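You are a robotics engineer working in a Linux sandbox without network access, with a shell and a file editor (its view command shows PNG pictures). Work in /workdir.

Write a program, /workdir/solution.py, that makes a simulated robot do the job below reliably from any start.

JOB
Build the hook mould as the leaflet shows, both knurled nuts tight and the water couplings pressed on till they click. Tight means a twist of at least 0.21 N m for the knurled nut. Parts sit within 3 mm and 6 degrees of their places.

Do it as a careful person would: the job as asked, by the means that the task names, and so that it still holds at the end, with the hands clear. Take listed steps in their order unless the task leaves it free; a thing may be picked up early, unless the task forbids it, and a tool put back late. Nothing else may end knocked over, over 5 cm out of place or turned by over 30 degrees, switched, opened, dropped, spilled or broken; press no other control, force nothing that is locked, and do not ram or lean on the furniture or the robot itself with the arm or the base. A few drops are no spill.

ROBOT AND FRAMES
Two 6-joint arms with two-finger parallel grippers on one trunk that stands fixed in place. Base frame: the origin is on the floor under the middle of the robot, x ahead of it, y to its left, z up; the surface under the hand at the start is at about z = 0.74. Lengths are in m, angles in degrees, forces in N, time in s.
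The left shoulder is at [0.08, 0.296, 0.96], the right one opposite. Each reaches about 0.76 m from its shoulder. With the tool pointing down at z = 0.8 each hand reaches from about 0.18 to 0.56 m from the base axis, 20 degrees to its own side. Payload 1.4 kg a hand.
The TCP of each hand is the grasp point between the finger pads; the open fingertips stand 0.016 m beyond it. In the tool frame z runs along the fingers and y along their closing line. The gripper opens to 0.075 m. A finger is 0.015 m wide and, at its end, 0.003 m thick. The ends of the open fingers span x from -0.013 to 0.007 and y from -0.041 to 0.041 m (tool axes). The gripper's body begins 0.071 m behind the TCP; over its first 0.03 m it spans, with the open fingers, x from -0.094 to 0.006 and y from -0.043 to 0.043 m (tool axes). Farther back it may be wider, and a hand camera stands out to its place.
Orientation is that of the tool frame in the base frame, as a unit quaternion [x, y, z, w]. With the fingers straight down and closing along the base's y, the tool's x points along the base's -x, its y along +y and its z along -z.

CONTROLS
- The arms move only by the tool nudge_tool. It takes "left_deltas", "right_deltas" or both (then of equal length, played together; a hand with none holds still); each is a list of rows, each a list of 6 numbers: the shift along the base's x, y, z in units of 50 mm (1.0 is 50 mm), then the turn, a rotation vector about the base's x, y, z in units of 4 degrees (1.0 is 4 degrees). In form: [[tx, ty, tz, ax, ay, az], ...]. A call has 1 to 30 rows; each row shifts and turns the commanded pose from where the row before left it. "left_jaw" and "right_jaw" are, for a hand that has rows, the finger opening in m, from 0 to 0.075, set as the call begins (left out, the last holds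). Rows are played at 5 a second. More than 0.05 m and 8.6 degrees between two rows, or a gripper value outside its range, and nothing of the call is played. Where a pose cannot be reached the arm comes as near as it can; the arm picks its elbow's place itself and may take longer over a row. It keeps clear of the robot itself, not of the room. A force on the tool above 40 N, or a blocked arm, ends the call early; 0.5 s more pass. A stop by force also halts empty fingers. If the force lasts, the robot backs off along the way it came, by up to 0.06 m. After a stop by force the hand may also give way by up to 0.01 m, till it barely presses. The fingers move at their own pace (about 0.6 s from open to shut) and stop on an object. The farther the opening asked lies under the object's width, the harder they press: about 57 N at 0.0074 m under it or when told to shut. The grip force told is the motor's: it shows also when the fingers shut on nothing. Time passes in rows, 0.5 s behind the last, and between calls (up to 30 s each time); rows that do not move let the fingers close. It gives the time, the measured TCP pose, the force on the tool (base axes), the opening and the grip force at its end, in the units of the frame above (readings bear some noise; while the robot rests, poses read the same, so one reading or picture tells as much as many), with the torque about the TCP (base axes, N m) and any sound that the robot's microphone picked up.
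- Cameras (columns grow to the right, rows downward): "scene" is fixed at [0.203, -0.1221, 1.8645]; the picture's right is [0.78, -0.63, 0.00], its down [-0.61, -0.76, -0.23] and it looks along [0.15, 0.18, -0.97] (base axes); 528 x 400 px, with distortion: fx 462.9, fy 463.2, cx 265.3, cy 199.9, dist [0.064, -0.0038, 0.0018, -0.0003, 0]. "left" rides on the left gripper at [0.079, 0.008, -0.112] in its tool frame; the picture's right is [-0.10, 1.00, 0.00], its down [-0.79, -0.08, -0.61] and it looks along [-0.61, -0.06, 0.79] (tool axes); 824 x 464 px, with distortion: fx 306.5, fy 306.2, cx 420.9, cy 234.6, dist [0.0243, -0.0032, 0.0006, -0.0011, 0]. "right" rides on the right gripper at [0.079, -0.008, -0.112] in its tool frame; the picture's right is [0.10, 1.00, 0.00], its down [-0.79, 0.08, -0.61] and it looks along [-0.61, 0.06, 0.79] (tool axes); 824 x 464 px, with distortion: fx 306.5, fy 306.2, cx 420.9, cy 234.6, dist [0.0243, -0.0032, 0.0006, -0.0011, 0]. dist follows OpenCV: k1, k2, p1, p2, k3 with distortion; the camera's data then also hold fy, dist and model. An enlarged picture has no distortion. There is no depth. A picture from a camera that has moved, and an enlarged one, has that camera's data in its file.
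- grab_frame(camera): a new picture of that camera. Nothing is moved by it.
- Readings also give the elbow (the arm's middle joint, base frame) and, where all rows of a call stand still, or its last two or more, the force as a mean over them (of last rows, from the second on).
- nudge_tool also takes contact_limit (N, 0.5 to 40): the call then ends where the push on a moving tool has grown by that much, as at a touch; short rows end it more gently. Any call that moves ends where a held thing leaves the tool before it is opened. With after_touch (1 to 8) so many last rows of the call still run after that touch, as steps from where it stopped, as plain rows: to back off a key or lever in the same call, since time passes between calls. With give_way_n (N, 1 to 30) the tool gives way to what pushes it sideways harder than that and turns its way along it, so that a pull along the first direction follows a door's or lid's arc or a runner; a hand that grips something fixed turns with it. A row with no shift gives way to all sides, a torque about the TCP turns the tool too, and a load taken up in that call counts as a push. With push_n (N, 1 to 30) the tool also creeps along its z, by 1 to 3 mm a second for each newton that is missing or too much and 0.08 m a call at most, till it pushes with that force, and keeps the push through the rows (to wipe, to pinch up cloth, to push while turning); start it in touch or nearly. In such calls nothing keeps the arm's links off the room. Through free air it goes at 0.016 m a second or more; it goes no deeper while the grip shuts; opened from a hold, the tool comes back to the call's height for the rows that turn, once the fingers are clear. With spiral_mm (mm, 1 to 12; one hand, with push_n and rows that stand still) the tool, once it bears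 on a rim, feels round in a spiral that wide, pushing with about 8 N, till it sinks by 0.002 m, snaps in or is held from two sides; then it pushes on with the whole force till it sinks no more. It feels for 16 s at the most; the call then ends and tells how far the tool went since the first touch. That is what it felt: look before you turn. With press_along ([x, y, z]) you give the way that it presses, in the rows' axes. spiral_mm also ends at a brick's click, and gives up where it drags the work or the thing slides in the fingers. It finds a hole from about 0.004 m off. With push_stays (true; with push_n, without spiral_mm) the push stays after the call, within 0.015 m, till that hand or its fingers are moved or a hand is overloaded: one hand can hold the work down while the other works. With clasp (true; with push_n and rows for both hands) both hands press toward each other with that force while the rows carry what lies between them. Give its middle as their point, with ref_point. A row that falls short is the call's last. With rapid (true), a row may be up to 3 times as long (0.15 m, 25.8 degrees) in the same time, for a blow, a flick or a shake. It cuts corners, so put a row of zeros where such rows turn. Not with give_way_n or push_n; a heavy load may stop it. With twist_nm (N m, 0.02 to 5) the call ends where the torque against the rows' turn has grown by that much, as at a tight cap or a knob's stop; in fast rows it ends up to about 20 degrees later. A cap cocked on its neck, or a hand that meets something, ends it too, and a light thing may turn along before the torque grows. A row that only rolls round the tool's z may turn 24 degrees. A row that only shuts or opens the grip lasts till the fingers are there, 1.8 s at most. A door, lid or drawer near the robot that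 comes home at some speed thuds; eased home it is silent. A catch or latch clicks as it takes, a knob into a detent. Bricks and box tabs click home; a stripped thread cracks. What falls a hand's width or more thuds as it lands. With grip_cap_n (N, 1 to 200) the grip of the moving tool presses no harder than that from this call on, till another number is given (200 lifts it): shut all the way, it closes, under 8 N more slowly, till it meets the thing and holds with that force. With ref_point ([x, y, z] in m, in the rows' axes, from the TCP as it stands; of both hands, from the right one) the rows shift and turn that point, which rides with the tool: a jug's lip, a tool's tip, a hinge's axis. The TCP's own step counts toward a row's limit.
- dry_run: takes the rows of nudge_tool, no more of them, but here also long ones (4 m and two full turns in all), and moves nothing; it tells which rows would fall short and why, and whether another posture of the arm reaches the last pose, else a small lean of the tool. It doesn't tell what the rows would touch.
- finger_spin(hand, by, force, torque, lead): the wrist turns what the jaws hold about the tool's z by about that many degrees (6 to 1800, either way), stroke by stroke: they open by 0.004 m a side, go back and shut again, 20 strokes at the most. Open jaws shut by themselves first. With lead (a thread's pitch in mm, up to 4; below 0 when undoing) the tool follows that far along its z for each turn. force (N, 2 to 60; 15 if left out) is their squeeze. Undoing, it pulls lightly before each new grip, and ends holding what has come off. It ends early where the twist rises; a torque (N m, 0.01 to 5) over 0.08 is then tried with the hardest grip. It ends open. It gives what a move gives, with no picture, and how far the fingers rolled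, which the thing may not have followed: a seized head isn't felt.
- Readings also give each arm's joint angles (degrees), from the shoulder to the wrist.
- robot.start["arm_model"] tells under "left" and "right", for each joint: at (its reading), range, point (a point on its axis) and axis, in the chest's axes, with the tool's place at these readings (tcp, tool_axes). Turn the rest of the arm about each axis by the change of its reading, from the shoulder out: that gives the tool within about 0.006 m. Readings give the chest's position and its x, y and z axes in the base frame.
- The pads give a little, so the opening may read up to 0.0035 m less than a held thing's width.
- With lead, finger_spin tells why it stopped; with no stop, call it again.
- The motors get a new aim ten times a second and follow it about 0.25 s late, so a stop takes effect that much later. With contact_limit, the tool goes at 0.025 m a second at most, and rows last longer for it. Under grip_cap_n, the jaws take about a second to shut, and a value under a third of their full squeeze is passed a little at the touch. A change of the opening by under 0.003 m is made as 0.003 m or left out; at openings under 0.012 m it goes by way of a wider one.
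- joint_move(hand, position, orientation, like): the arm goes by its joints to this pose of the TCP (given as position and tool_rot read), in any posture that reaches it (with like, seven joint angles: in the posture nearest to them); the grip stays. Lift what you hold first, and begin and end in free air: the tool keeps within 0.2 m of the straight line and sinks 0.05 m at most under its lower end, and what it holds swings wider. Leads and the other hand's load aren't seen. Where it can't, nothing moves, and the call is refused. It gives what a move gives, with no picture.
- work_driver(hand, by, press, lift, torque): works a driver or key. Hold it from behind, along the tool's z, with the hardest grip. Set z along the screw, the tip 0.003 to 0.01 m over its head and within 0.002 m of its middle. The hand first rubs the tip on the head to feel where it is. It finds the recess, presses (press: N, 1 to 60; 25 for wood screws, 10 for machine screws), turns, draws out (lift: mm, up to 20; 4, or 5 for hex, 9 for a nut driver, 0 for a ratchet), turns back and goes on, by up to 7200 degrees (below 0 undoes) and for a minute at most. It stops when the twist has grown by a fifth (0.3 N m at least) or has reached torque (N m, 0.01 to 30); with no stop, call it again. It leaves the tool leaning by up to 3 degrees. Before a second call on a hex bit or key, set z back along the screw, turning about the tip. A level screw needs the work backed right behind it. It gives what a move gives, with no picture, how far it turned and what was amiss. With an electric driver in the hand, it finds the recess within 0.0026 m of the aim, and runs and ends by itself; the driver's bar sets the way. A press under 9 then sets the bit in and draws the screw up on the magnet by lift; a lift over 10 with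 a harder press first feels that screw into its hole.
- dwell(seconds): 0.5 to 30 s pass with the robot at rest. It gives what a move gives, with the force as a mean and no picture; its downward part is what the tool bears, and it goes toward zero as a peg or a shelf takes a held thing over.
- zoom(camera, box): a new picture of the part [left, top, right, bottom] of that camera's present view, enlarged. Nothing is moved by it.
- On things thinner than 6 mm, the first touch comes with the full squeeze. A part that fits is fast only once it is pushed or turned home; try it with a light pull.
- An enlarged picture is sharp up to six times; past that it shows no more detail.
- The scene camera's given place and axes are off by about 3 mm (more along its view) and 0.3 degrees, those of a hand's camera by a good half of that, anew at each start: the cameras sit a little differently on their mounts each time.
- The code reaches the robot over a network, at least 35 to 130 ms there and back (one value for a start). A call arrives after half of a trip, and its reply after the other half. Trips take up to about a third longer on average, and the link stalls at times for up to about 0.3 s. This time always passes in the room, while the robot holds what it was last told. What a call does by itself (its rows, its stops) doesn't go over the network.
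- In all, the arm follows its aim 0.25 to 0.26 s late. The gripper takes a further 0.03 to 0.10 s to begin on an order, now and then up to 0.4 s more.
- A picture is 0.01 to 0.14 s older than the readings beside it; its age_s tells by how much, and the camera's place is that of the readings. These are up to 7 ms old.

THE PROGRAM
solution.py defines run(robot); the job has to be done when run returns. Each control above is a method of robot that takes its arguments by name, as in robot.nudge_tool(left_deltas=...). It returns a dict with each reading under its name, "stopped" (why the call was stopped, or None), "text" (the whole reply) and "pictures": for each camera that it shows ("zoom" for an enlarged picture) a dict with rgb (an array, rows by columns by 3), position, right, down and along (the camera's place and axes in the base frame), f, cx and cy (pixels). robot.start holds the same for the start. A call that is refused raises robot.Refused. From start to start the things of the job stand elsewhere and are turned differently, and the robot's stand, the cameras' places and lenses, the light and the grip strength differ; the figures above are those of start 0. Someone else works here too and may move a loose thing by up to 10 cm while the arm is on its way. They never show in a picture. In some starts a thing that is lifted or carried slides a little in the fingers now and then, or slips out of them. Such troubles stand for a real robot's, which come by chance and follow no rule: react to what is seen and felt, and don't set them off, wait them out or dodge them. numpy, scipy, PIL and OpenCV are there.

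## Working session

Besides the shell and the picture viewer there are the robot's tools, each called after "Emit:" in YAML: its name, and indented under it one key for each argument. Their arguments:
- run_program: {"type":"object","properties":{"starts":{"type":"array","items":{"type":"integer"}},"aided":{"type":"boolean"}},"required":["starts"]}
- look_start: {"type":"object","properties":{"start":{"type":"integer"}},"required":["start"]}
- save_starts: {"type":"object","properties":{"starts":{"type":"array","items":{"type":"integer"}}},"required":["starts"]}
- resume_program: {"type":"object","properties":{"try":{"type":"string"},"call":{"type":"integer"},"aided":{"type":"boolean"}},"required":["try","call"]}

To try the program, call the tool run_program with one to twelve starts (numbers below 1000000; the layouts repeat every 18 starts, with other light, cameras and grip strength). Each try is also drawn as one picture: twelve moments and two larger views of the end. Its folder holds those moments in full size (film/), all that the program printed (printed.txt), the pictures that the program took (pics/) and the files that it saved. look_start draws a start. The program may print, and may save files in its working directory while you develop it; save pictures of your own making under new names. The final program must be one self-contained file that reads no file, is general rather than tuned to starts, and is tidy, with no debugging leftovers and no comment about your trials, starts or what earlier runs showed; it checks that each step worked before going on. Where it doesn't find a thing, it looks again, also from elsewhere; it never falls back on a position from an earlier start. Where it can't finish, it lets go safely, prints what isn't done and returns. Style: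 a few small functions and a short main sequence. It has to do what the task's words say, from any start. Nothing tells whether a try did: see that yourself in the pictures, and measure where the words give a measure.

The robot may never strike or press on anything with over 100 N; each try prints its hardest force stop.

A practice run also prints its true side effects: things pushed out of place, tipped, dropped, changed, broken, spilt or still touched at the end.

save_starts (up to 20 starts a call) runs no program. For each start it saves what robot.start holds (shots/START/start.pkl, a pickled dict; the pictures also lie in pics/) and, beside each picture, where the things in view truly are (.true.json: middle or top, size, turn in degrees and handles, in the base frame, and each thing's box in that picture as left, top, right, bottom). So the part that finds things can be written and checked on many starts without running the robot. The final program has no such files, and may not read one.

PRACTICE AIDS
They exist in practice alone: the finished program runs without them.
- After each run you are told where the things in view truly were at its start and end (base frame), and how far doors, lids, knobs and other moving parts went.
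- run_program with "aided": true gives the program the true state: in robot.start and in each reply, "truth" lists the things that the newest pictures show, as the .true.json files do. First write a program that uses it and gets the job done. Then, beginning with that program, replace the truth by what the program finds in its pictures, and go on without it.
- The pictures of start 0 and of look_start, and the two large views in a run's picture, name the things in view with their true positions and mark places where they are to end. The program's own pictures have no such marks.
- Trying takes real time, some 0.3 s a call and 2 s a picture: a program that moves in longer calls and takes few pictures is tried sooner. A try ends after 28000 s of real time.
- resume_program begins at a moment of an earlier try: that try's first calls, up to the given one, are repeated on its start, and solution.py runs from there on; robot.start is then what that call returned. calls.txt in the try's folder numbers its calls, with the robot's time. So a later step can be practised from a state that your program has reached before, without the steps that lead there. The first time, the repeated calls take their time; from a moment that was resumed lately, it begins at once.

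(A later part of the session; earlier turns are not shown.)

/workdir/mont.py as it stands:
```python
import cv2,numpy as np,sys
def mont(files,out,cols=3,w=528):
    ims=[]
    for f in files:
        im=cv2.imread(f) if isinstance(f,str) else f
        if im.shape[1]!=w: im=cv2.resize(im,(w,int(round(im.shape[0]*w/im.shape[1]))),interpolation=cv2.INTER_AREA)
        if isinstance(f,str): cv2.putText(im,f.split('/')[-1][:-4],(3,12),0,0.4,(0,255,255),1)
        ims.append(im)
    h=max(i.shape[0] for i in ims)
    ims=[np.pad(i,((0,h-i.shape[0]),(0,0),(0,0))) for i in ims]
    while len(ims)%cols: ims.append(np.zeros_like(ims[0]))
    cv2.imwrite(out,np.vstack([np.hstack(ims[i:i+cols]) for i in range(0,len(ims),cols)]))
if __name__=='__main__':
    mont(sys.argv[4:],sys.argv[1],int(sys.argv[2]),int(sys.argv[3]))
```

View /workdir/tmp/z.png

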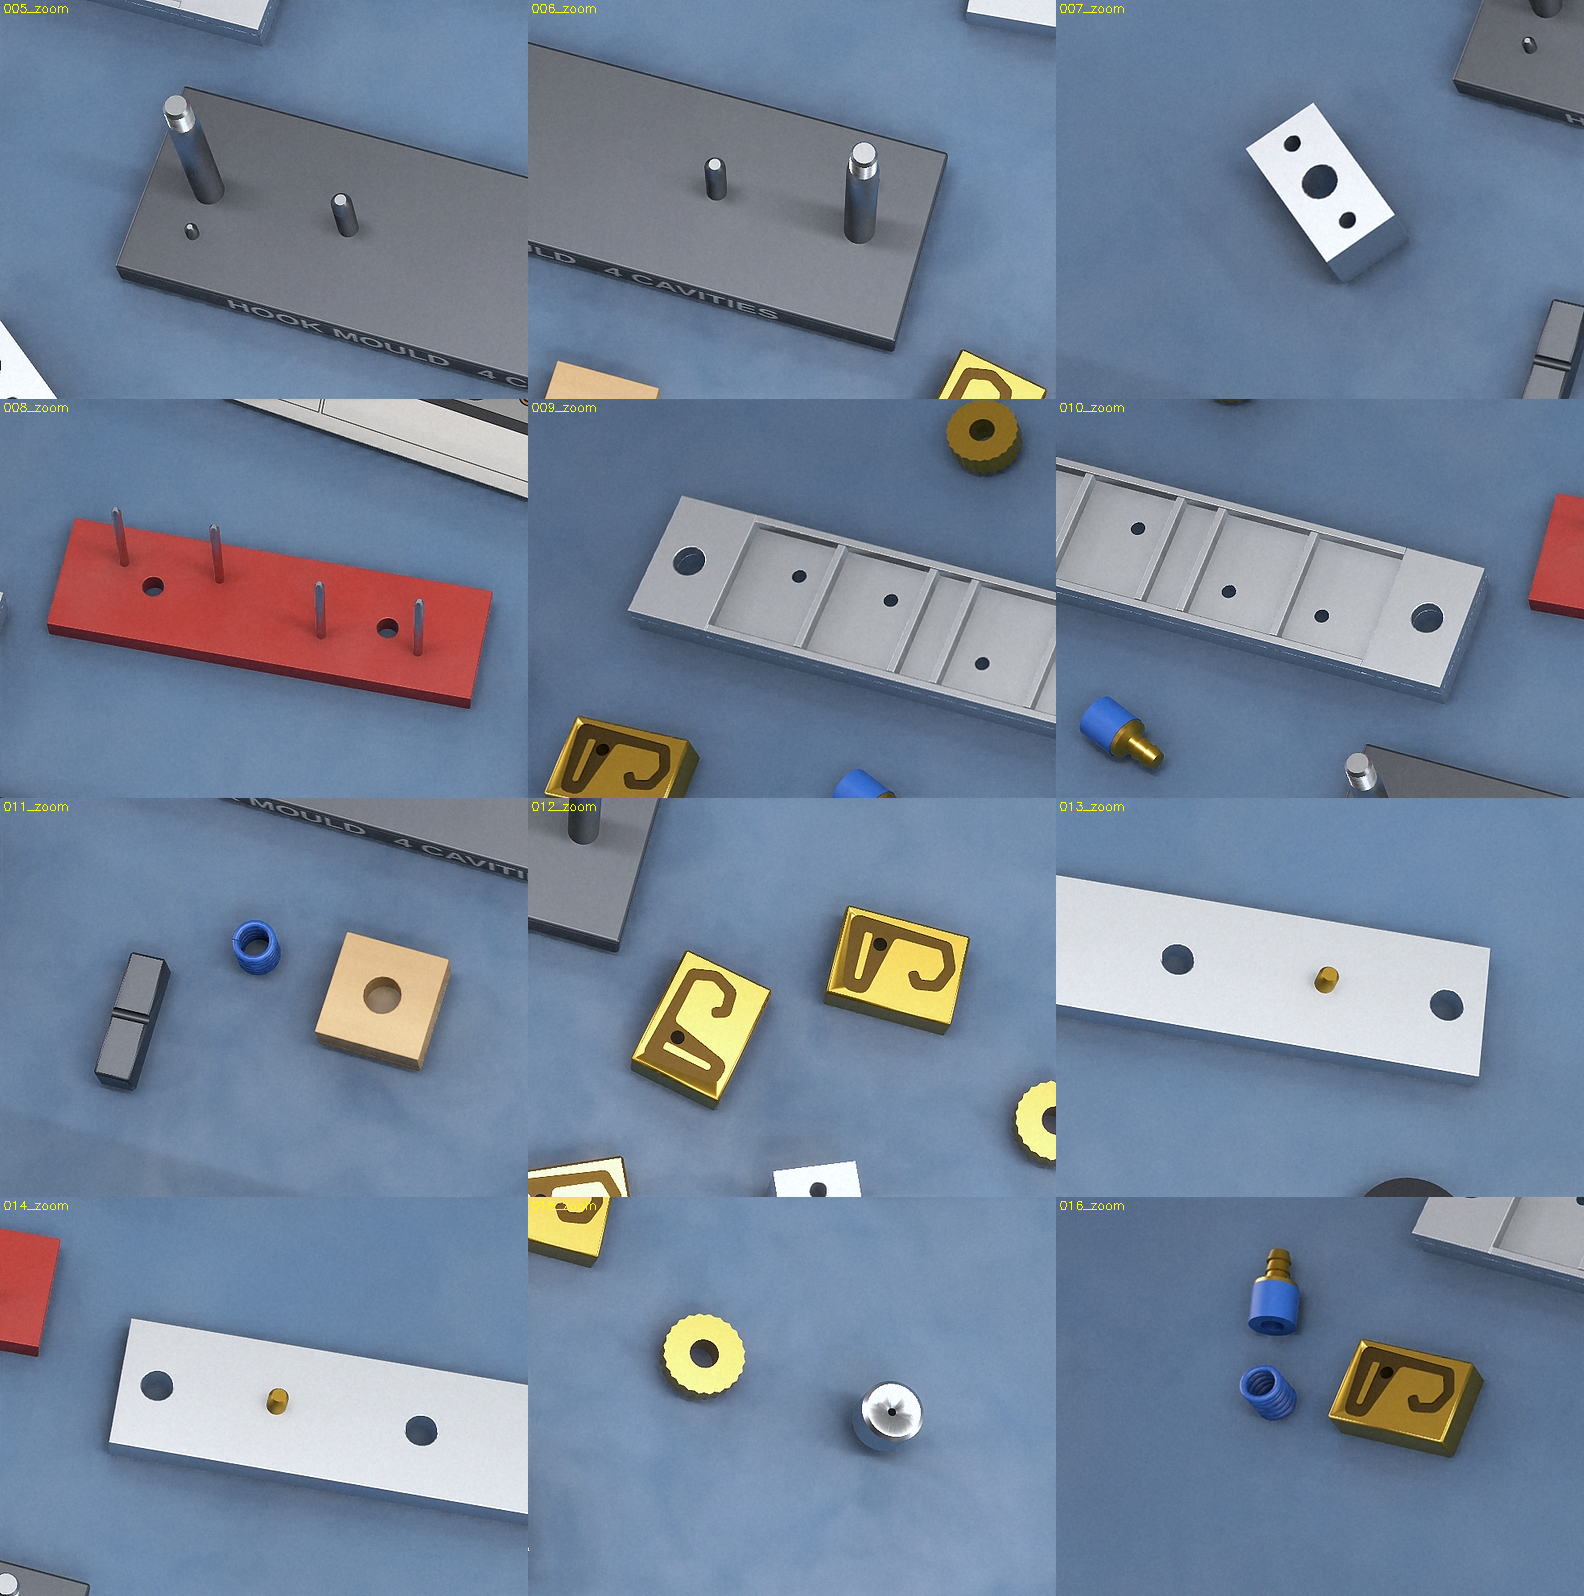

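```bash
cd /workdir
cat > kin0.py <<'EOF'
import numpy as np,pickle
from scipy.spatial.transform import Rotation as Rot
from scipy.optimize import least_squares
def Rx(a): c,s=np.cos(a),np.sin(a); return np.array([[1,0,0],[0,c,-s],[0,s,c]])
def Ry(a): c,s=np.cos(a),np.sin(a); return np.array([[c,0,s],[0,1,0],[-s,0,c]])
def Rz(a): c,s=np.cos(a),np.sin(a); return np.array([[c,-s,0],[s,c,0],[0,0,1]])
rows=[]
for i in range(18):
    s=pickle.load(open(f'shots/{i}/start.pkl','rb'))
    for h in ('left','right'):
        m=s['arm_model'][h]; P=np.array(m['point']); A=np.array(m['axis']); t=np.array(m['tcp']); ax=np.array(m['tool_axes'])
        W=P[5]+A[5]*((P[6]-P[5])@A[5])
        rows.append([*P[0][:2],np.hypot(*(P[1]-P[0])[:2]),P[1][2],np.linalg.norm(P[3]-P[1]),np.linalg.norm(P[4]-P[3]),np.linalg.norm(W-P[4]),*(ax@(t-W)),*(np.array(s[h+'_position'])-t-s['chest position'])])
np.set_printoptions(precision=4,suppress=True,linewidth=200)
r=np.array(rows); print(r[0::2].mean(0),r[0::2].std(0),r[1::2].mean(0),sep='\n')
import json
for i in range(18):
    T=json.load(open(f'shots/{i}/pics/000_scene.true.json'))['things']
    o=[]
    for t in T:
        x,y,_=t['centre']; dl=np.hypot(x-.06,y-.3); dr=np.hypot(x-.06,y+.3)
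        d=min(dl,dr); az=np.degrees(np.arctan2(y-(.3 if dl<dr else -.3),x-.06))
        if d>0.52 or d<0.2 or t['name']=='mould base': o.append(f"{t['name'][:5]} {dl:.2f}/{dr:.2f} rel{(t['yaw']-az+90)%180-90:.0f}")
    print(i,' | '.join(o))
EOF
python3 kin0.py
```

```text
[ 0.06    0.3     0.02    0.      0.264   0.2522  0.074   0.044   0.      0.1663 -0.      0.      0.    ]
[0.     0.     0.     0.     0.     0.     0.     0.     0.     0.     0.0001 0.0001 0.0001]
[ 0.06   -0.3     0.02    0.      0.264   0.2522  0.074   0.044  -0.      0.1663  0.      0.      0.0001]
0 mould 0.41/0.52 rel-59 | pocke 0.53/0.93 rel25 | cavit 0.19/0.63 rel37
1 mould 0.49/0.47 rel48 | retur 0.79/0.63 rel46 | eject 0.57/0.58 rel-57 | pocke 0.60/0.70 rel-69 | cavit 0.66/0.89 rel53 | runne 0.72/0.64 rel-48 | knurl 0.60/0.87 rel8
2 mould 0.58/0.48 rel62 | eject 0.65/0.61 rel85 | cover 0.87/0.56 rel5 | locat 0.95/0.57 rel-71 | knurl 0.55/0.87 rel-30
3 mould 0.46/0.37 rel47 | cavit 0.52/0.17 rel-53 | sprue 0.62/0.53 rel2
4 mould 0.48/0.60 rel-68 | space 0.57/0.73 rel0 | space 0.63/0.54 rel-67 | eject 0.64/0.67 rel-59 | pocke 0.59/0.97 rel-15 | cover 0.77/0.58 rel-26
5 mould 0.38/0.44 rel-40 | space 0.15/0.62 rel-81 | retur 0.18/0.56 rel72 | locat 0.57/0.17 rel45
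6 mould 0.49/0.54 rel-64 | space 0.68/0.54 rel-34 | eject 0.61/0.62 rel-66 | pocke 0.55/0.82 rel-80 | cover 0.80/0.58 rel-21
7 mould 0.48/0.49 rel-60 | retur 0.57/0.74 rel-56 | cavit 0.54/0.61 rel31 | runne 0.70/0.61 rel61 | cover 0.78/0.56 rel-87 | knurl 0.58/0.91 rel20
8 mould 0.45/0.51 rel-59 | eject 0.55/0.61 rel-55 | locat 0.63/0.18 rel73
9 mould 0.50/0.48 rel56 | retur 0.61/0.62 rel70 | eject 0.56/0.55 rel59 | pocke 0.54/0.76 rel5 | cavit 0.18/0.61 rel18 | cavit 0.54/0.67 rel36 | cavit 0.70/0.55 rel-5
10 mould 0.57/0.52 rel63 | space 0.90/0.57 rel-82 | retur 0.69/0.69 rel-33 | eject 0.69/0.60 rel68 | pocke 0.57/0.79 rel79 | locat 0.93/0.54 rel32
11 mould 0.52/0.42 rel55 | space 0.87/0.61 rel64 | eject 0.59/0.56 rel67 | sprue 0.18/0.59 rel-2
12 mould 0.41/0.51 rel-57 | eject 0.54/0.63 rel-61 | knurl 0.53/0.82 rel74
13 mould 0.48/0.52 rel-68 | retur 0.64/1.01 rel-66 | retur 0.83/0.61 rel16 | eject 0.61/0.60 rel65 | pocke 0.55/0.85 rel86
14 mould 0.49/0.51 rel-68 | eject 0.60/0.62 rel-66 | pocke 0.63/0.90 rel-17
15 mould 0.51/0.38 rel58 | eject 0.65/0.54 rel66 | cavit 0.57/0.18 rel-12 | knurl 0.59/0.72 rel-32
16 mould 0.51/0.49 rel54 | eject 0.56/0.66 rel-82 | pocke 0.54/0.78 rel9 | cavit 0.67/0.56 rel47
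17 mould 0.49/0.38 rel55 | cavit 0.74/0.18 rel80 | locat 0.67/0.16 rel-2 | knurl 0.14/0.57 rel87
```

Emit:
save_starts:
  starts: [18,19,22,28,1000,1001]

```text
shots/18: start.pkl, pics/000_scene.true.json, pics/000_right.true.json, pics/000_left.true.json
shots/19: start.pkl, pics/000_scene.true.json, pics/000_right.true.json, pics/000_left.true.json
shots/22: start.pkl, pics/000_scene.true.json, pics/000_right.true.json, pics/000_left.true.json
shots/28: start.pkl, pics/000_scene.true.json, pics/000_right.true.json, pics/000_left.true.json
shots/1000: start.pkl, pics/000_scene.true.json, pics/000_right.true.json, pics/000_left.true.json
shots/1001: start.pkl, pics/000_scene.true.json, pics/000_right.true.json, pics/000_left.true.json
```

```bash
cd /workdir; python3 -c "
import json,pickle
for i in (0,18,1,19,4,22,10,28,1000,11,1001):
    s=pickle.load(open(f'shots/{i}/start.pkl','rb'))
    T=json.load(open(f'shots/{i}/pics/000_scene.true.json'))['things']
    print(i,s['left_position'],s['pictures']['scene']['position'],s['pictures']['left']['f'],s['pictures']['left']['cx'],s['pictures']['left']['dist'],' | '.join(f\"{t['name'][:6]} {t['centre'][0]:.3f},{t['centre'][1]:.3f},{t['yaw']:.0f}\" for t in T[:4]))
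"
```

```text
0 [0.3181, 0.2332, 0.9932] [ 0.203  -0.1221  1.8645] 306.5 420.9 [ 0.0243 -0.0032  0.0006 -0.0011  0.    ] mould  0.410,0.090,-90 | spacer 0.553,0.272,-82 | return 0.323,0.286,169 | spacer 0.257,-0.043,-83
18 [0.3087, 0.2459, 0.9934] [0.0902 0.8833 1.4433] 306.5 420.9 [ 0.0243 -0.0032  0.0006 -0.0011  0.    ] mould  0.410,0.090,-90 | spacer 0.553,0.272,-82 | return 0.323,0.286,169 | spacer 0.257,-0.043,-83
1 [0.2584, 0.4697, 0.9938] [ 0.1453 -0.9883  1.6186] 306.5 420.9 [ 0.0243 -0.0032  0.0006 -0.0011  0.    ] mould  0.439,-0.015,-95 | spacer 0.401,0.449,-134 | return 0.412,0.286,-44 | spacer 0.439,-0.194,106
19 [0.2894, 0.1611, 1.0315] [0.1373 0.8058 1.378 ] 306.5 420.9 [ 0.0243 -0.0032  0.0006 -0.0011  0.    ] mould  0.439,-0.015,-95 | spacer 0.400,0.449,-134 | return 0.412,0.286,-44 | spacer 0.439,-0.194,106
4 [0.3176, 0.2355, 0.9929] [ 0.0826 -0.4146  1.7291] 306.5 420.9 [ 0.0243 -0.0032  0.0006 -0.0011  0.    ] mould  0.504,0.110,-91 | spacer 0.614,0.179,-12 | return 0.428,0.170,-106 | spacer 0.560,-0.090,-44
22 [0.2747, 0.1897, 1.0343] [ 0.0915 -0.1422  1.8433] 306.5 420.9 [ 0.0243 -0.0032  0.0006 -0.0011  0.    ] mould  0.504,0.110,-91 | spacer 0.614,0.179,-12 | return 0.428,0.170,-106 | spacer 0.560,-0.090,-44
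10 [0.3023, 0.1388, 0.9931] [0.0399 0.9652 1.6349] 306.5 420.9 [ 0.0243 -0.0032  0.0006 -0.0011  0.    ] mould  0.513,-0.039,-87 | spacer 0.409,0.226,-177 | return 0.428,0.106,-174 | spacer 0.620,-0.402,88
28 [0.2693, 0.4517, 0.9915] [ 0.1263 -0.0101  1.8911] 306.5 420.9 [ 0.0243 -0.0032  0.0006 -0.0011  0.    ] mould  0.513,-0.039,-87 | spacer 0.409,0.226,-177 | return 0.428,0.106,-174 | spacer 0.621,-0.402,88
1000 [0.3122, 0.1159, 0.9931] [ 0.3007 -0.2269  1.9023] 306.5 420.9 [ 0.0243 -0.0032  0.0006 -0.0011  0.    ] mould  0.513,-0.039,-87 | spacer 0.409,0.226,-177 | return 0.428,0.106,-174 | spacer 0.621,-0.402,88
11 [0.2646, 0.0701, 1.0192] [-0.0272  0.7076  1.4091] 306.5 420.9 [ 0.0243 -0.0032  0.0006 -0.0011  0.    ] mould  0.415,-0.082,-93 | spacer 0.438,0.319,-14 | return 0.271,-0.010,161 | spacer 0.669,-0.315,63
1001 [0.2624, 0.0722, 0.994] [0.1332 0.6118 1.6082] 306.5 420.9 [ 0.0243 -0.0032  0.0006 -0.0011  0.    ] mould  0.415,-0.082,-93 | spacer 0.438,0.319,-14 | return 0.271,-0.010,161 | spacer 0.669,-0.315,63
```

```bash
cd /workdir; cat > kin.py <<'EOF'
import numpy as np
from scipy.spatial.transform import Rotation as Rot
def Rx(a): c,s=np.cos(np.radians(a)),np.sin(np.radians(a)); return np.array([[1,0,0],[0,c,-s],[0,s,c]])
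def Ry(a): c,s=np.cos(np.radians(a)),np.sin(np.radians(a)); return np.array([[c,0,s],[0,1,0],[-s,0,c]])
def Rz(a): c,s=np.cos(np.radians(a)),np.sin(np.radians(a)); return np.array([[c,-s,0],[s,c,0],[0,0,1]])
def pose(R=np.eye(3),p=(0,0,0)):
    T=np.eye(4);T[:3,:3]=R;T[:3,3]=p;return T
def inv(T): return pose(T[:3,:3].T,-T[:3,:3].T@T[:3,3])
SIDE={'left':1,'right':-1}
DOWN=Ry(180)
def frames(q,side):
    """q: azimuth(+z), shoulder, elbow, pitch, yaw, roll (own convention)"""
    T1=pose(Rz(q[0]),(0.06,0.3*side,0.96))
    T2=T1@pose(Ry(q[1]),(0.02,0,0))
    T3=T2@pose(Ry(q[2]-13.76),(0,0,0.264))
    T4=T3@pose(Ry(q[3]+13.76),(0,0,0.2522))
    T5=T4@pose(Rx(q[4]),(0,0,0.074))
    T6=T5@pose(Rz(q[5]))
    return T1,T2,T3,T4,T5,T6,T6@pose(p=(0.044,0,0.1663))
def fk(q,side): return frames(q,side)[-1]
LO=np.array([-148,-88,2,-88,-88,-118.]);HI=np.array([148,118,175,88,88,118.])
def ik(T,side):
    R=T[:3,:3];W=T[:3,3]-R@[0.044,0,0.1663]-[0.06,0.3*side,0.96]
    az=np.degrees(np.arctan2(W[1],W[0])); M=Rz(-az)@R
    pitch=np.degrees(np.arctan2(M[0,2],M[2,2]))%360
    yaw=-np.degrees(np.arcsin(np.clip(M[1,2],-1,1)))
    roll=np.degrees(np.arctan2(M[1,0],M[1,1]))
    r=np.hypot(W[0],W[1])-0.02-0.074*np.sin(np.radians(pitch)); h=W[2]-0.074*np.cos(np.radians(pitch))
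    d=np.hypot(r,h); c=(d*d-0.264**2-0.2522**2)/(2*0.264*0.2522)
    if abs(c)>1: return None
    e=np.arccos(c); sh=np.degrees(np.arctan2(r,h)-np.arctan2(0.2522*np.sin(e),0.264+0.2522*np.cos(e)))
    el=np.degrees(e)+13.76
    return np.array([az,sh,el,pitch-sh-el,yaw,roll])
def margin(T,side):
    q=ik(T,side)
    if q is None: return -99
    lo=LO.copy();lo[2]=13.76+10
    return min((q-lo).min(),(HI-q).min())
def read_pose(r,h): return pose(Rot.from_quat(r[h+'_tool_rot']).as_matrix(),r[h+'_position'])
if __name__=='__main__':
    import pickle
    np.set_printoptions(precision=2,suppress=True,linewidth=200)
    for i in (0,5,12):
        s=pickle.load(open(f'shots/{i}/start.pkl','rb'))
        for h in SIDE:
            T=read_pose(s,h);q=ik(T,SIDE[h]);print(h,q,s[h+'_joint angles'],np.abs(fk(q,SIDE[h])-T).max())
EOF
python3 kin.py
cat > reach.py <<'EOF'
from kin import *
import json
for i in range(18):
    T=json.load(open(f'shots/{i}/pics/000_scene.true.json'))['things']
    o=[]
    for t in T[1:]:
        n=t['name'];c=np.array(t['centre']);c[2]=0.757
        best={}
        for side in (1,-1):
          for tilt in sorted(range(-45,46,5),key=abs):
            if 'plate' in n: opts=[(a,0) for a in (0,180)]
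            elif n in('cavity insert','spacer block','runner bar'): opts=[(a,0) for a in (0,90,180,270)]
            else: opts=[(a,0) for a in range(0,360,15)]
            ok=False
            for a,off in opts:
                R=Rz(t['yaw']+a)@Ry(-tilt)@DOWN
                if tilt>40: continue
                if all(margin(pose(R,c+[0,0,dz]),side)>2 for dz in (0,0.05)): ok=True;break
            if ok: best[side]=tilt;break
        b=min(best.values(),key=abs) if best else 'X'
        if b!=0: o.append(f"{n[:5]}({c[0]:.2f},{c[1]:.2f}) {b}")
    print(i,' | '.join(o))
EOF
python3 reach.py
```

```text
left [-12.38   8.24  92.76  79.09   0.14 -12.49] [12.4, 8.3, 0.0, 92.7, 79.1, 89.9, 12.4] 4.3021142204224816e-16
right [43.27 15.33 83.97 80.52  0.16 42.93] [43.2, 15.3, 0.0, 84.0, 80.5, 90.1, 43.0] 2.8622937353617317e-16
left [-39.5    8.72  83.96  87.19   0.34 -39.73] [39.5, 8.8, 0.0, 83.9, 87.2, 89.7, 39.7] 2.983724378680108e-16
right [30.2  14.32 85.46 80.23  0.26 29.85] [30.2, 14.2, 0.0, 85.6, 80.2, 90.2, 29.9] 3.942159099157294e-16
left [-6.5   8.26 92.69 79.13  0.24 -6.49] [6.5, 8.3, 0.0, 92.6, 79.2, 89.8, 6.5] 5.551115123125783e-16
right [-14.58   6.39  95.62  78.25   0.78 -14.46] [-14.6, 6.4, 0.0, 95.6, 78.3, 90.8, -14.5] 7.199102425303749e-16
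0 eject(0.54,0.14) 5 | pocke(0.56,0.49) 15
1 retur(0.68,-0.20) 35 | eject(0.55,0.01) -15 | pocke(0.63,0.11) X | cavit(0.72,0.30) X | runne(0.66,-0.09) X | knurl(0.66,0.34) 30
2 eject(0.61,-0.04) X | cover(0.61,-0.37) 20 | locat(0.60,-0.48) -25 | knurl(0.60,0.39) -5
3 
4 space(0.61,0.18) 25 | space(0.56,-0.09) -5 | eject(0.65,0.03) X | pocke(0.62,0.50) 30 | cover(0.63,-0.22) 25
5 
6 space(0.57,-0.14) 15 | eject(0.59,0.01) X | pocke(0.61,0.31) X | cover(0.64,-0.25) 30
7 retur(0.62,0.19) -20 | cavit(0.55,0.06) -5 | runne(0.64,-0.09) 35 | cover(0.61,-0.25) X | knurl(0.63,0.41) 25
8 eject(0.55,0.06) 25
9 retur(0.60,0.01) 35 | eject(0.53,-0.01) -5 | pocke(0.59,0.25) 15 | cavit(0.57,0.13) 15 | cavit(0.59,-0.15) 20
10 space(0.62,-0.40) 25 | retur(0.69,0.00) X | eject(0.63,-0.09) X | pocke(0.63,0.25) X
11 space(0.67,-0.32) 35 | eject(0.55,-0.02) -15
12 
13 retur(0.67,0.51) 40 | retur(0.67,-0.27) 30 | eject(0.58,-0.01) X | pocke(0.60,0.35) X
14 eject(0.59,0.01) X | pocke(0.69,0.34) 40
15 knurl(0.63,0.15) -25
16 eject(0.58,0.10) X | pocke(0.60,0.26) 15 | cavit(0.59,-0.12) 25
17 cover(0.55,-0.36) 5
```

```bash
cd /workdir; cat > dev.py <<'EOF'
import numpy as np, cv2, time, os, sys, pickle
from kin import *
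CAM={'left':None,'right':None}
def cam_pose(pic): return pose(np.array([pic['right'],pic['down'],pic['along']]).T,pic['position'])
def proj(pic,P,T=None):
    T=cam_pose(pic) if T is None else T
    d=(np.array(P)-T[:3,3])@T[:3,:3]; x=d[...,0]/d[...,2]; y=d[...,1]/d[...,2]
    k=pic.get('dist',[0]*5); r2=x*x+y*y; s=1+k[0]*r2+k[1]*r2*r2
    xd=x*s+2*k[2]*x*y+k[3]*(r2+2*x*x); yd=y*s+k[2]*(r2+2*y*y)+2*k[3]*x*y
    return np.stack([pic['f']*xd+pic['cx'],pic.get('fy',pic['f'])*yd+pic['cy']],-1)
class Arm:
    def __init__(s,robot,h):
        s.r=robot;s.h=h;s.side=SIDE[h];s.T=read_pose(robot.start,h);s.last=robot.start;s.log=[]
    def go(s,T,joint=True,**kw):
        rows=[]
        if joint:
            q0,q1=ik(s.T,s.side),ik(T,s.side)
            n=1
            while True:
                Ts=[s.T]+[fk(q0+(q1-q0)*k/n,s.side) for k in range(1,n+1)]
                rows=[list((b[:3,3]-a[:3,3])/0.05)+list(Rot.from_matrix(b[:3,:3]@a[:3,:3].T).as_rotvec(degrees=True)/4) for a,b in zip(Ts,Ts[1:])]
                a=np.array(rows)
                if np.linalg.norm(a[:,:3],axis=1).max()<0.9 and np.linalg.norm(a[:,3:],axis=1).max()<2.05: break
                n+=1
        else:
            dp=T[:3,3]-s.T[:3,3]; dr=Rot.from_matrix(T[:3,:3]@s.T[:3,:3].T).as_rotvec(degrees=True)
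            n=int(max(1,np.ceil(np.linalg.norm(dp)/0.035),np.ceil(np.linalg.norm(dr)/8)))
            rows=[list(dp/n/0.05)+list(dr/n/4)]*n
        for i in range(0,len(rows),30):
            o=s.r.nudge_tool(**{s.h+'_deltas':rows[i:i+30]},**kw)
            if o['stopped']: print(o['stopped'])
        s.T=T;s.last=o
        return o
    def snap(s,tag=''):
        p=s.r.grab_frame(camera=s.h)['pictures'][s.h]
        s.log.append(dict(pic=p,cmd=s.T.copy(),read=read_pose(s.last,s.h),hand=s.h,gap=s.last[s.h+'_finger_gap'],q=s.last[s.h+'_joint angles'],tag=tag))
        return p
def zoom_at(robot,cam,pic,P,k=6):
    u=proj(pic,P);H,W=pic['rgb'].shape[:2];w=W/k/2;h=H/k/2
    u=np.clip(u,[w,h],[W-w,H-h])
    return robot.zoom(camera=cam,box=[int(u[0]-w),int(u[1]-h),int(u[0]+w),int(u[1]+h)])['pictures']['zoom']
EOF
cat > solution.py <<'EOF'
import sys; sys.path.insert(0,'/workdir')
from dev import *
def run(robot):
    L=Arm(robot,'left');R=Arm(robot,'right')
    R.go(pose(Rz(-60)@DOWN,[0.2,-0.62,1.0]))
    sc=robot.start['pictures']['scene']
    out=[]
    P=np.array([0.36,0.42,0.95])
    az=np.degrees(np.arctan2(*(P-sc['position'])[1::-1]))
    print(az)
    for yaw,jaw in ((az+90,0.075),(az,0.075),(az,0.02),(az+180,0.075)):
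        T=pose(Rz(yaw)@DOWN,P); print(ik(T,1))
        L.go(T,left_jaw=jaw)
        out.append((zoom_at(robot,'scene',sc,P+[0,0,0.07],1.7),L.last))
        L.snap()
    L.go(pose(Rz(60)@DOWN,[0.2,0.62,1.2]))
    for P in ([0.46,0.12,0.79],[0.38,0.33,0.75],[0.49,0.48,0.75],[0.43,0.41,0.75],[0.59,0.05,0.76],[0.36,-0.24,0.75],[0.55,-0.17,0.75],[0.69,0.34,0.75]):
        out.append((zoom_at(robot,'scene',sc,P,5),L.last))
    pickle.dump((out,L.log),open('data.pkl','wb'))
EOF
```

```text
(no output)
```

Emit:
run_program:
  starts: [14]

```text
start 14: the program crashed; ended at 15 s after 13 calls; force stops 0; side effects: none; picture: runs/007_start14/film.png
truly, at the start (base frame, m): mould base middle [0.458, 0.02, 0.789], turned 77.0 degrees; spacer block middle [0.429, 0.413, 0.755], turned 56.0 degrees; return spring middle [0.397, 0.255, 0.75], turned -129.0 degrees; spacer block middle [0.295, -0.209, 0.755], turned -46.0 degrees; return spring middle [0.286, -0.137, 0.75], turned 59.0 degrees; ejector plate middle [0.592, 0.015, 0.767], turned 86.0 degrees; pocket plate middle [0.688, 0.34, 0.748], turned -13.0 degrees; cavity insert middle [0.384, 0.331, 0.748], turned 110.0 degrees; cavity insert middle [0.486, 0.211, 0.748], turned 25.0 degrees; cavity insert middle [0.325, 0.123, 0.748], turned -64.0 degrees; cavity insert middle [0.373, -0.167, 0.748], turned 85.0 degrees; runner bar middle [0.547, -0.172, 0.748], turned -173.0 degrees; cover plate middle [0.564, -0.356, 0.751], turned -99.0 degrees; sprue bush middle [0.363, -0.244, 0.755], turned 7.0 degrees; locating ring middle [0.438, -0.248, 0.745], turned 23.0 degrees; knurled nut middle [0.486, 0.483, 0.747], turned -20.0 degrees
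truly, at the end (base frame, m): mould base middle [0.458, 0.02, 0.789], turned 77.0 degrees; spacer block middle [0.429, 0.413, 0.755], turned 56.0 degrees; return spring middle [0.397, 0.255, 0.75], turned -129.0 degrees; spacer block middle [0.295, -0.209, 0.755], turned -46.0 degrees; return spring middle [0.286, -0.137, 0.75], turned 59.0 degrees; ejector plate middle [0.592, 0.015, 0.767], turned 86.0 degrees; pocket plate middle [0.688, 0.34, 0.748], turned -13.0 degrees; cavity insert middle [0.384, 0.331, 0.748], turned 110.0 degrees; cavity insert middle [0.486, 0.211, 0.748], turned 25.0 degrees; cavity insert middle [0.325, 0.123, 0.748], turned -64.0 degrees; cavity insert middle [0.373, -0.167, 0.748], turned 85.0 degrees; runner bar middle [0.547, -0.172, 0.748], turned -173.0 degrees; cover plate middle [0.564, -0.356, 0.751], turned -99.0 degrees; sprue bush middle [0.363, -0.244, 0.755], turned 7.0 degrees; locating ring middle [0.438, -0.248, 0.745], turned 23.0 degrees; knurled nut middle [0.486, 0.483, 0.747], turned -20.0 degrees
-58.77237668099785
[ 2.29277779e+01  2.10671894e+01  8.63425152e+01  7.25902954e+01
 -1.01288677e-15 -8.29984546e+00]
[1.43152301e+01 1.36551235e+01 9.60765017e+01 7.02683748e+01
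 6.71324141e-15 7.30876068e+01]
[1.43152301e+01 1.36551235e+01 9.60765017e+01 7.02683748e+01
 6.71324141e-15 7.30876068e+01]
[ 2.96249901e+01  1.05576787e+01  9.98580318e+01  6.95842895e+01
 -7.01396458e-15 -9.16026332e+01]
Traceback (most recent call last):
  File "solution.py", line 16, in run
    L.go(pose(Rz(60)@DOWN,[0.2,0.62,1.2]))
    ~~~~^^^^^^^^^^^^^^^^^^^^^^^^^^^^^^^^^^
  File "/workdir/dev.py", line 20, in go
    Ts=[s.T]+[fk(q0+(q1-q0)*k/n,s.side) for k in range(1,n+1)]
                     ~~^~~
TypeError: unsupported operand type(s) for -: 'NoneType' and 'float'
```

```bash
cd /workdir; d=$(ls -d runs/* | tail -1); cat $d/printed.txt; python3 mont.py tmp/z.png 3 528 $d/pics/*zoom.png
```

```text
-58.77237668099785
[ 2.29277779e+01  2.10671894e+01  8.63425152e+01  7.25902954e+01
 -1.01288677e-15 -8.29984546e+00]
[1.43152301e+01 1.36551235e+01 9.60765017e+01 7.02683748e+01
 6.71324141e-15 7.30876068e+01]
[1.43152301e+01 1.36551235e+01 9.60765017e+01 7.02683748e+01
 6.71324141e-15 7.30876068e+01]
[ 2.96249901e+01  1.05576787e+01  9.98580318e+01  6.95842895e+01
 -7.01396458e-15 -9.16026332e+01]
Traceback (most recent call last):
  File "solution.py", line 16, in run
    L.go(pose(Rz(60)@DOWN,[0.2,0.62,1.2]))
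    ~~~~^^^^^^^^^^^^^^^^^^^^^^^^^^^^^^^^^^
  File "/workdir/dev.py", line 20, in go
    Ts=[s.T]+[fk(q0+(q1-q0)*k/n,s.side) for k in range(1,n+1)]
                     ~~^~~
TypeError: unsupported operand type(s) for -: 'NoneType' and 'float'
```

View /workdir/tmp/z.png

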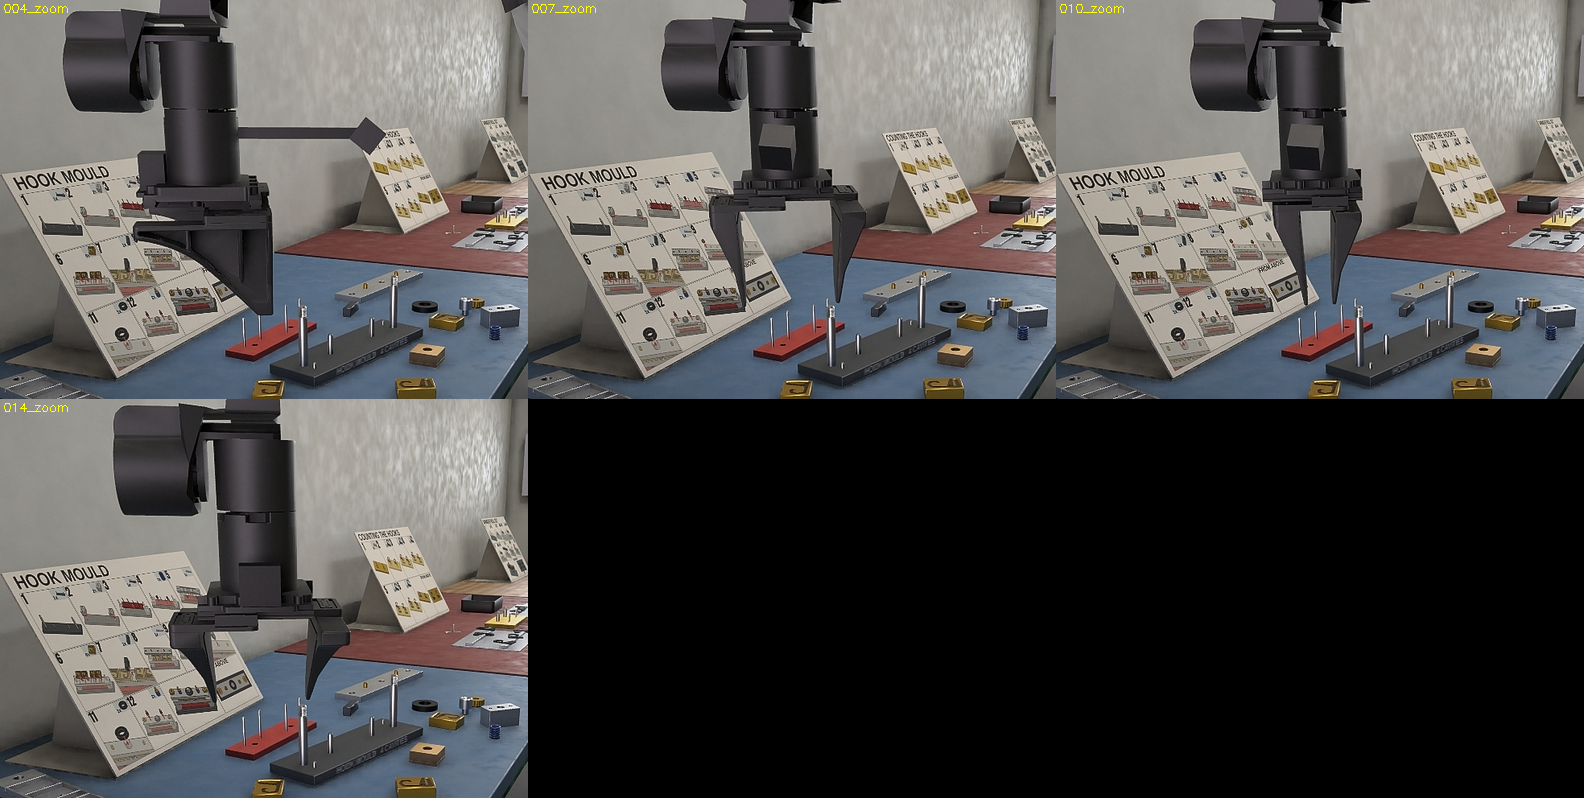

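```bash
cd /workdir; cat > solution.py <<'EOF'
import sys; sys.path.insert(0,'/workdir')
from dev import *
def run(robot):
    L=Arm(robot,'left');R=Arm(robot,'right')
    R.go(pose(Rz(-60)@DOWN,[0.2,-0.62,1.0]))
    sc=robot.start['pictures']['scene']
    out=[]
    P=np.array([0.36,0.42,1.0])
    az=np.degrees(np.arctan2(*(P-sc['position'])[1::-1]))
    for yaw,jaw in ((az+90,0.01),(az,0.03),(az,0.0)):
        T=pose(Rz(yaw)@DOWN,P); 
        L.go(T,left_jaw=jaw)
        L.go(T,left_jaw=jaw)
        out.append((zoom_at(robot,'scene',sc,T[:3,:3]@[-0.03 if jaw==0.01 else 0,0,-0.03]+P,3.8),L.last))
        L.snap()
    L.go(pose(Rz(20)@DOWN,[0.40,0.62,1.0]))
    for P in ([0.48,0.12,0.79],[0.39,0.30,0.75],[0.47,0.46,0.75],[0.59,0.05,0.76],[0.36,-0.24,0.75],[0.55,-0.17,0.75],[0.62,0.36,0.75]):
        out.append((zoom_at(robot,'scene',sc,P,5),L.last))
    pickle.dump((out,L.log),open('data.pkl','wb'))
EOF
```

```text
(no output)
```

Emit:
run_program:
  starts: [14]

```text
start 14: the program crashed; ended at 12 s after 13 calls; force stops 0; side effects: none; picture: runs/008_start14/film.png
truly, at the start (base frame, m): mould base middle [0.458, 0.02, 0.789], turned 77.0 degrees; spacer block middle [0.429, 0.413, 0.755], turned 56.0 degrees; return spring middle [0.397, 0.255, 0.75], turned -129.0 degrees; spacer block middle [0.295, -0.209, 0.755], turned -46.0 degrees; return spring middle [0.286, -0.137, 0.75], turned 59.0 degrees; ejector plate middle [0.592, 0.015, 0.767], turned 86.0 degrees; pocket plate middle [0.688, 0.34, 0.748], turned -13.0 degrees; cavity insert middle [0.384, 0.331, 0.748], turned 110.0 degrees; cavity insert middle [0.486, 0.211, 0.748], turned 25.0 degrees; cavity insert middle [0.325, 0.123, 0.748], turned -64.0 degrees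; cavity insert middle [0.373, -0.167, 0.748], turned 85.0 degrees; runner bar middle [0.547, -0.172, 0.748], turned -173.0 degrees; cover plate middle [0.564, -0.356, 0.751], turned -99.0 degrees; sprue bush middle [0.363, -0.244, 0.755], turned 7.0 degrees; locating ring middle [0.438, -0.248, 0.745], turned 23.0 degrees; knurled nut middle [0.486, 0.483, 0.747], turned -20.0 degrees
truly, at the end (base frame, m): mould base middle [0.458, 0.02, 0.789], turned 77.0 degrees; spacer block middle [0.429, 0.413, 0.755], turned 56.0 degrees; return spring middle [0.397, 0.255, 0.75], turned -129.0 degrees; spacer block middle [0.295, -0.209, 0.755], turned -46.0 degrees; return spring middle [0.286, -0.137, 0.75], turned 59.0 degrees; ejector plate middle [0.592, 0.015, 0.767], turned 86.0 degrees; pocket plate middle [0.688, 0.34, 0.748], turned -13.0 degrees; cavity insert middle [0.384, 0.331, 0.748], turned 110.0 degrees; cavity insert middle [0.486, 0.211, 0.748], turned 25.0 degrees; cavity insert middle [0.325, 0.123, 0.748], turned -64.0 degrees; cavity insert middle [0.373, -0.167, 0.748], turned 85.0 degrees; runner bar middle [0.547, -0.172, 0.748], turned -173.0 degrees; cover plate middle [0.564, -0.356, 0.751], turned -99.0 degrees; sprue bush middle [0.363, -0.244, 0.755], turned 7.0 degrees; locating ring middle [0.438, -0.248, 0.745], turned 23.0 degrees; knurled nut middle [0.486, 0.483, 0.747], turned -20.0 degrees
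Traceback (most recent call last):
  File "solution.py", line 16, in run
    L.go(pose(Rz(20)@DOWN,[0.40,0.62,1.0]))
    ~~~~^^^^^^^^^^^^^^^^^^^^^^^^^^^^^^^^^^^
  File "/workdir/dev.py", line 20, in go
    Ts=[s.T]+[fk(q0+(q1-q0)*k/n,s.side) for k in range(1,n+1)]
                     ~~^~~
TypeError: unsupported operand type(s) for -: 'NoneType' and 'float'
```

```bash
cd /workdir; d=$(ls -d runs/* | tail -1); cat $d/printed.txt; python3 mont.py tmp/z.png 3 528 $d/pics/*zoom.png $d/pics/0[01][1-9]_left.png
```

```text
Traceback (most recent call last):
  File "solution.py", line 16, in run
    L.go(pose(Rz(20)@DOWN,[0.40,0.62,1.0]))
    ~~~~^^^^^^^^^^^^^^^^^^^^^^^^^^^^^^^^^^^
  File "/workdir/dev.py", line 20, in go
    Ts=[s.T]+[fk(q0+(q1-q0)*k/n,s.side) for k in range(1,n+1)]
                     ~~^~~
TypeError: unsupported operand type(s) for -: 'NoneType' and 'float'
```

View /workdir/tmp/z.png

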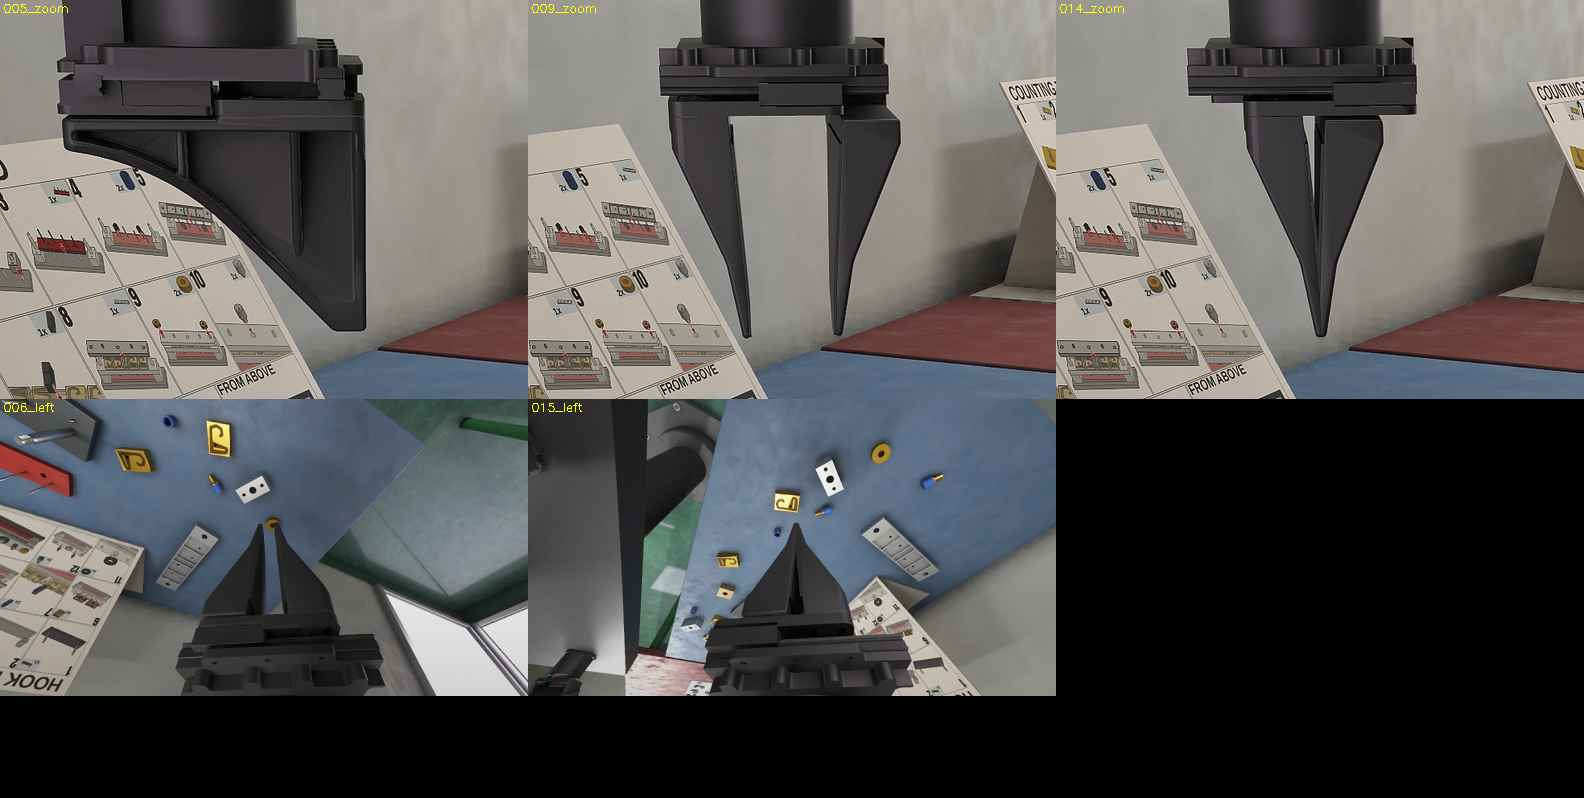

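```bash
cd /workdir
cat > solution.py <<'EOF'
import sys; sys.path.insert(0,'/workdir')
from dev import *
def run(robot):
    L=Arm(robot,'left');R=Arm(robot,'right')
    R.go(pose(Rz(-60)@DOWN,[0.2,-0.62,1.0]))
    L.go(fk([15,-25,75,85,0,0],1))
    sc=robot.start['pictures']['scene']
    out=[]
    for P in ([0.48,0.12,0.79],[0.39,0.30,0.75],[0.47,0.46,0.75],[0.59,0.05,0.76],[0.36,-0.24,0.75],[0.55,-0.17,0.75],[0.62,0.36,0.75]):
        out.append((zoom_at(robot,'scene',sc,P,6),L.last))
    # low, close hand-camera views
    for P,yaw,tilt in (([0.363,-0.244,0.755],10,20),([0.547,-0.172,0.748],10,20),([0.564,-0.41,0.751],-10,20),([0.373,-0.167,0.748],30,20),([0.435,-0.083,0.82],30,20)):
        Rt=Rz(yaw)@Ry(-tilt)@DOWN
        T=pose(Rt,np.array(P)-Rt@[-0.012,0,0.09])
        T[2,3]=max(T[2,3],0.83)
        print(ik(T,-1))
        up=T.copy();up[2,3]=0.93
        if ik(T,-1) is None or ik(up,-1) is None: continue
        R.go(up);R.go(T);p=R.snap()
        out.append((zoom_at(robot,'right',p,P,4),R.last))
        R.go(up)
    pickle.dump((out,R.log),open('data.pkl','wb'))
EOF
```

```text
(no output)
```

Emit:
run_program:
  starts: [14]

```text
start 14: the program ran to its end; ended at 29 s after 34 calls; force stops 0; side effects: none; picture: runs/009_start14/film.png
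truly, at the start (base frame, m): mould base middle [0.458, 0.02, 0.789], turned 77.0 degrees; spacer block middle [0.429, 0.413, 0.755], turned 56.0 degrees; return spring middle [0.397, 0.255, 0.75], turned -129.0 degrees; spacer block middle [0.295, -0.209, 0.755], turned -46.0 degrees; return spring middle [0.286, -0.137, 0.75], turned 59.0 degrees; ejector plate middle [0.592, 0.015, 0.767], turned 86.0 degrees; pocket plate middle [0.688, 0.34, 0.748], turned -13.0 degrees; cavity insert middle [0.384, 0.331, 0.748], turned 110.0 degrees; cavity insert middle [0.486, 0.211, 0.748], turned 25.0 degrees; cavity insert middle [0.325, 0.123, 0.748], turned -64.0 degrees; cavity insert middle [0.373, -0.167, 0.748], turned 85.0 degrees; runner bar middle [0.547, -0.172, 0.748], turned -173.0 degrees; cover plate middle [0.564, -0.356, 0.751], turned -99.0 degrees; sprue bush middle [0.363, -0.244, 0.755], turned 7.0 degrees; locating ring middle [0.438, -0.248, 0.745], turned 23.0 degrees; knurled nut middle [0.486, 0.483, 0.747], turned -20.0 degrees
truly, at the end (base frame, m): mould base middle [0.458, 0.02, 0.789], turned 77.0 degrees; spacer block middle [0.429, 0.413, 0.755], turned 56.0 degrees; return spring middle [0.397, 0.255, 0.75], turned -129.0 degrees; spacer block middle [0.295, -0.209, 0.755], turned -46.0 degrees; return spring middle [0.286, -0.137, 0.75], turned 59.0 degrees; ejector plate middle [0.592, 0.015, 0.767], turned 86.0 degrees; pocket plate middle [0.688, 0.34, 0.748], turned -13.0 degrees; cavity insert middle [0.384, 0.331, 0.748], turned 110.0 degrees; cavity insert middle [0.486, 0.211, 0.748], turned 25.0 degrees; cavity insert middle [0.325, 0.123, 0.748], turned -64.0 degrees; cavity insert middle [0.373, -0.167, 0.748], turned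 85.0 degrees; runner bar middle [0.547, -0.172, 0.748], turned -173.0 degrees; cover plate middle [0.564, -0.356, 0.751], turned -99.0 degrees; sprue bush middle [0.363, -0.244, 0.755], turned 7.0 degrees; locating ring middle [0.438, -0.248, 0.745], turned 23.0 degrees; knurled nut middle [0.486, 0.483, 0.747], turned -20.0 degrees
[ 10.5794609    0.17181933 139.42935408  20.39976834   0.19818432
   0.5445173 ]
[15.33554043 39.19010474 86.38530443 34.50441744  1.82253329  5.0154614 ]
[-12.60238601  41.67725342  81.74251574  36.59922438  -0.8897982
  -2.44563959]
[ 21.60494482   7.76469423 132.6710881   19.76177713  -2.86220561
  -7.89535677]
[3.00652026e+01 1.93418905e+01 1.00006997e+02 4.06511240e+01
 2.23006004e-02 6.12704109e-02]
```

```bash
cd /workdir; d=$(ls -d runs/* | tail -1); python3 mont.py tmp/z.png 3 528 $d/pics/*zoom.png
```

```text
(no output)
```

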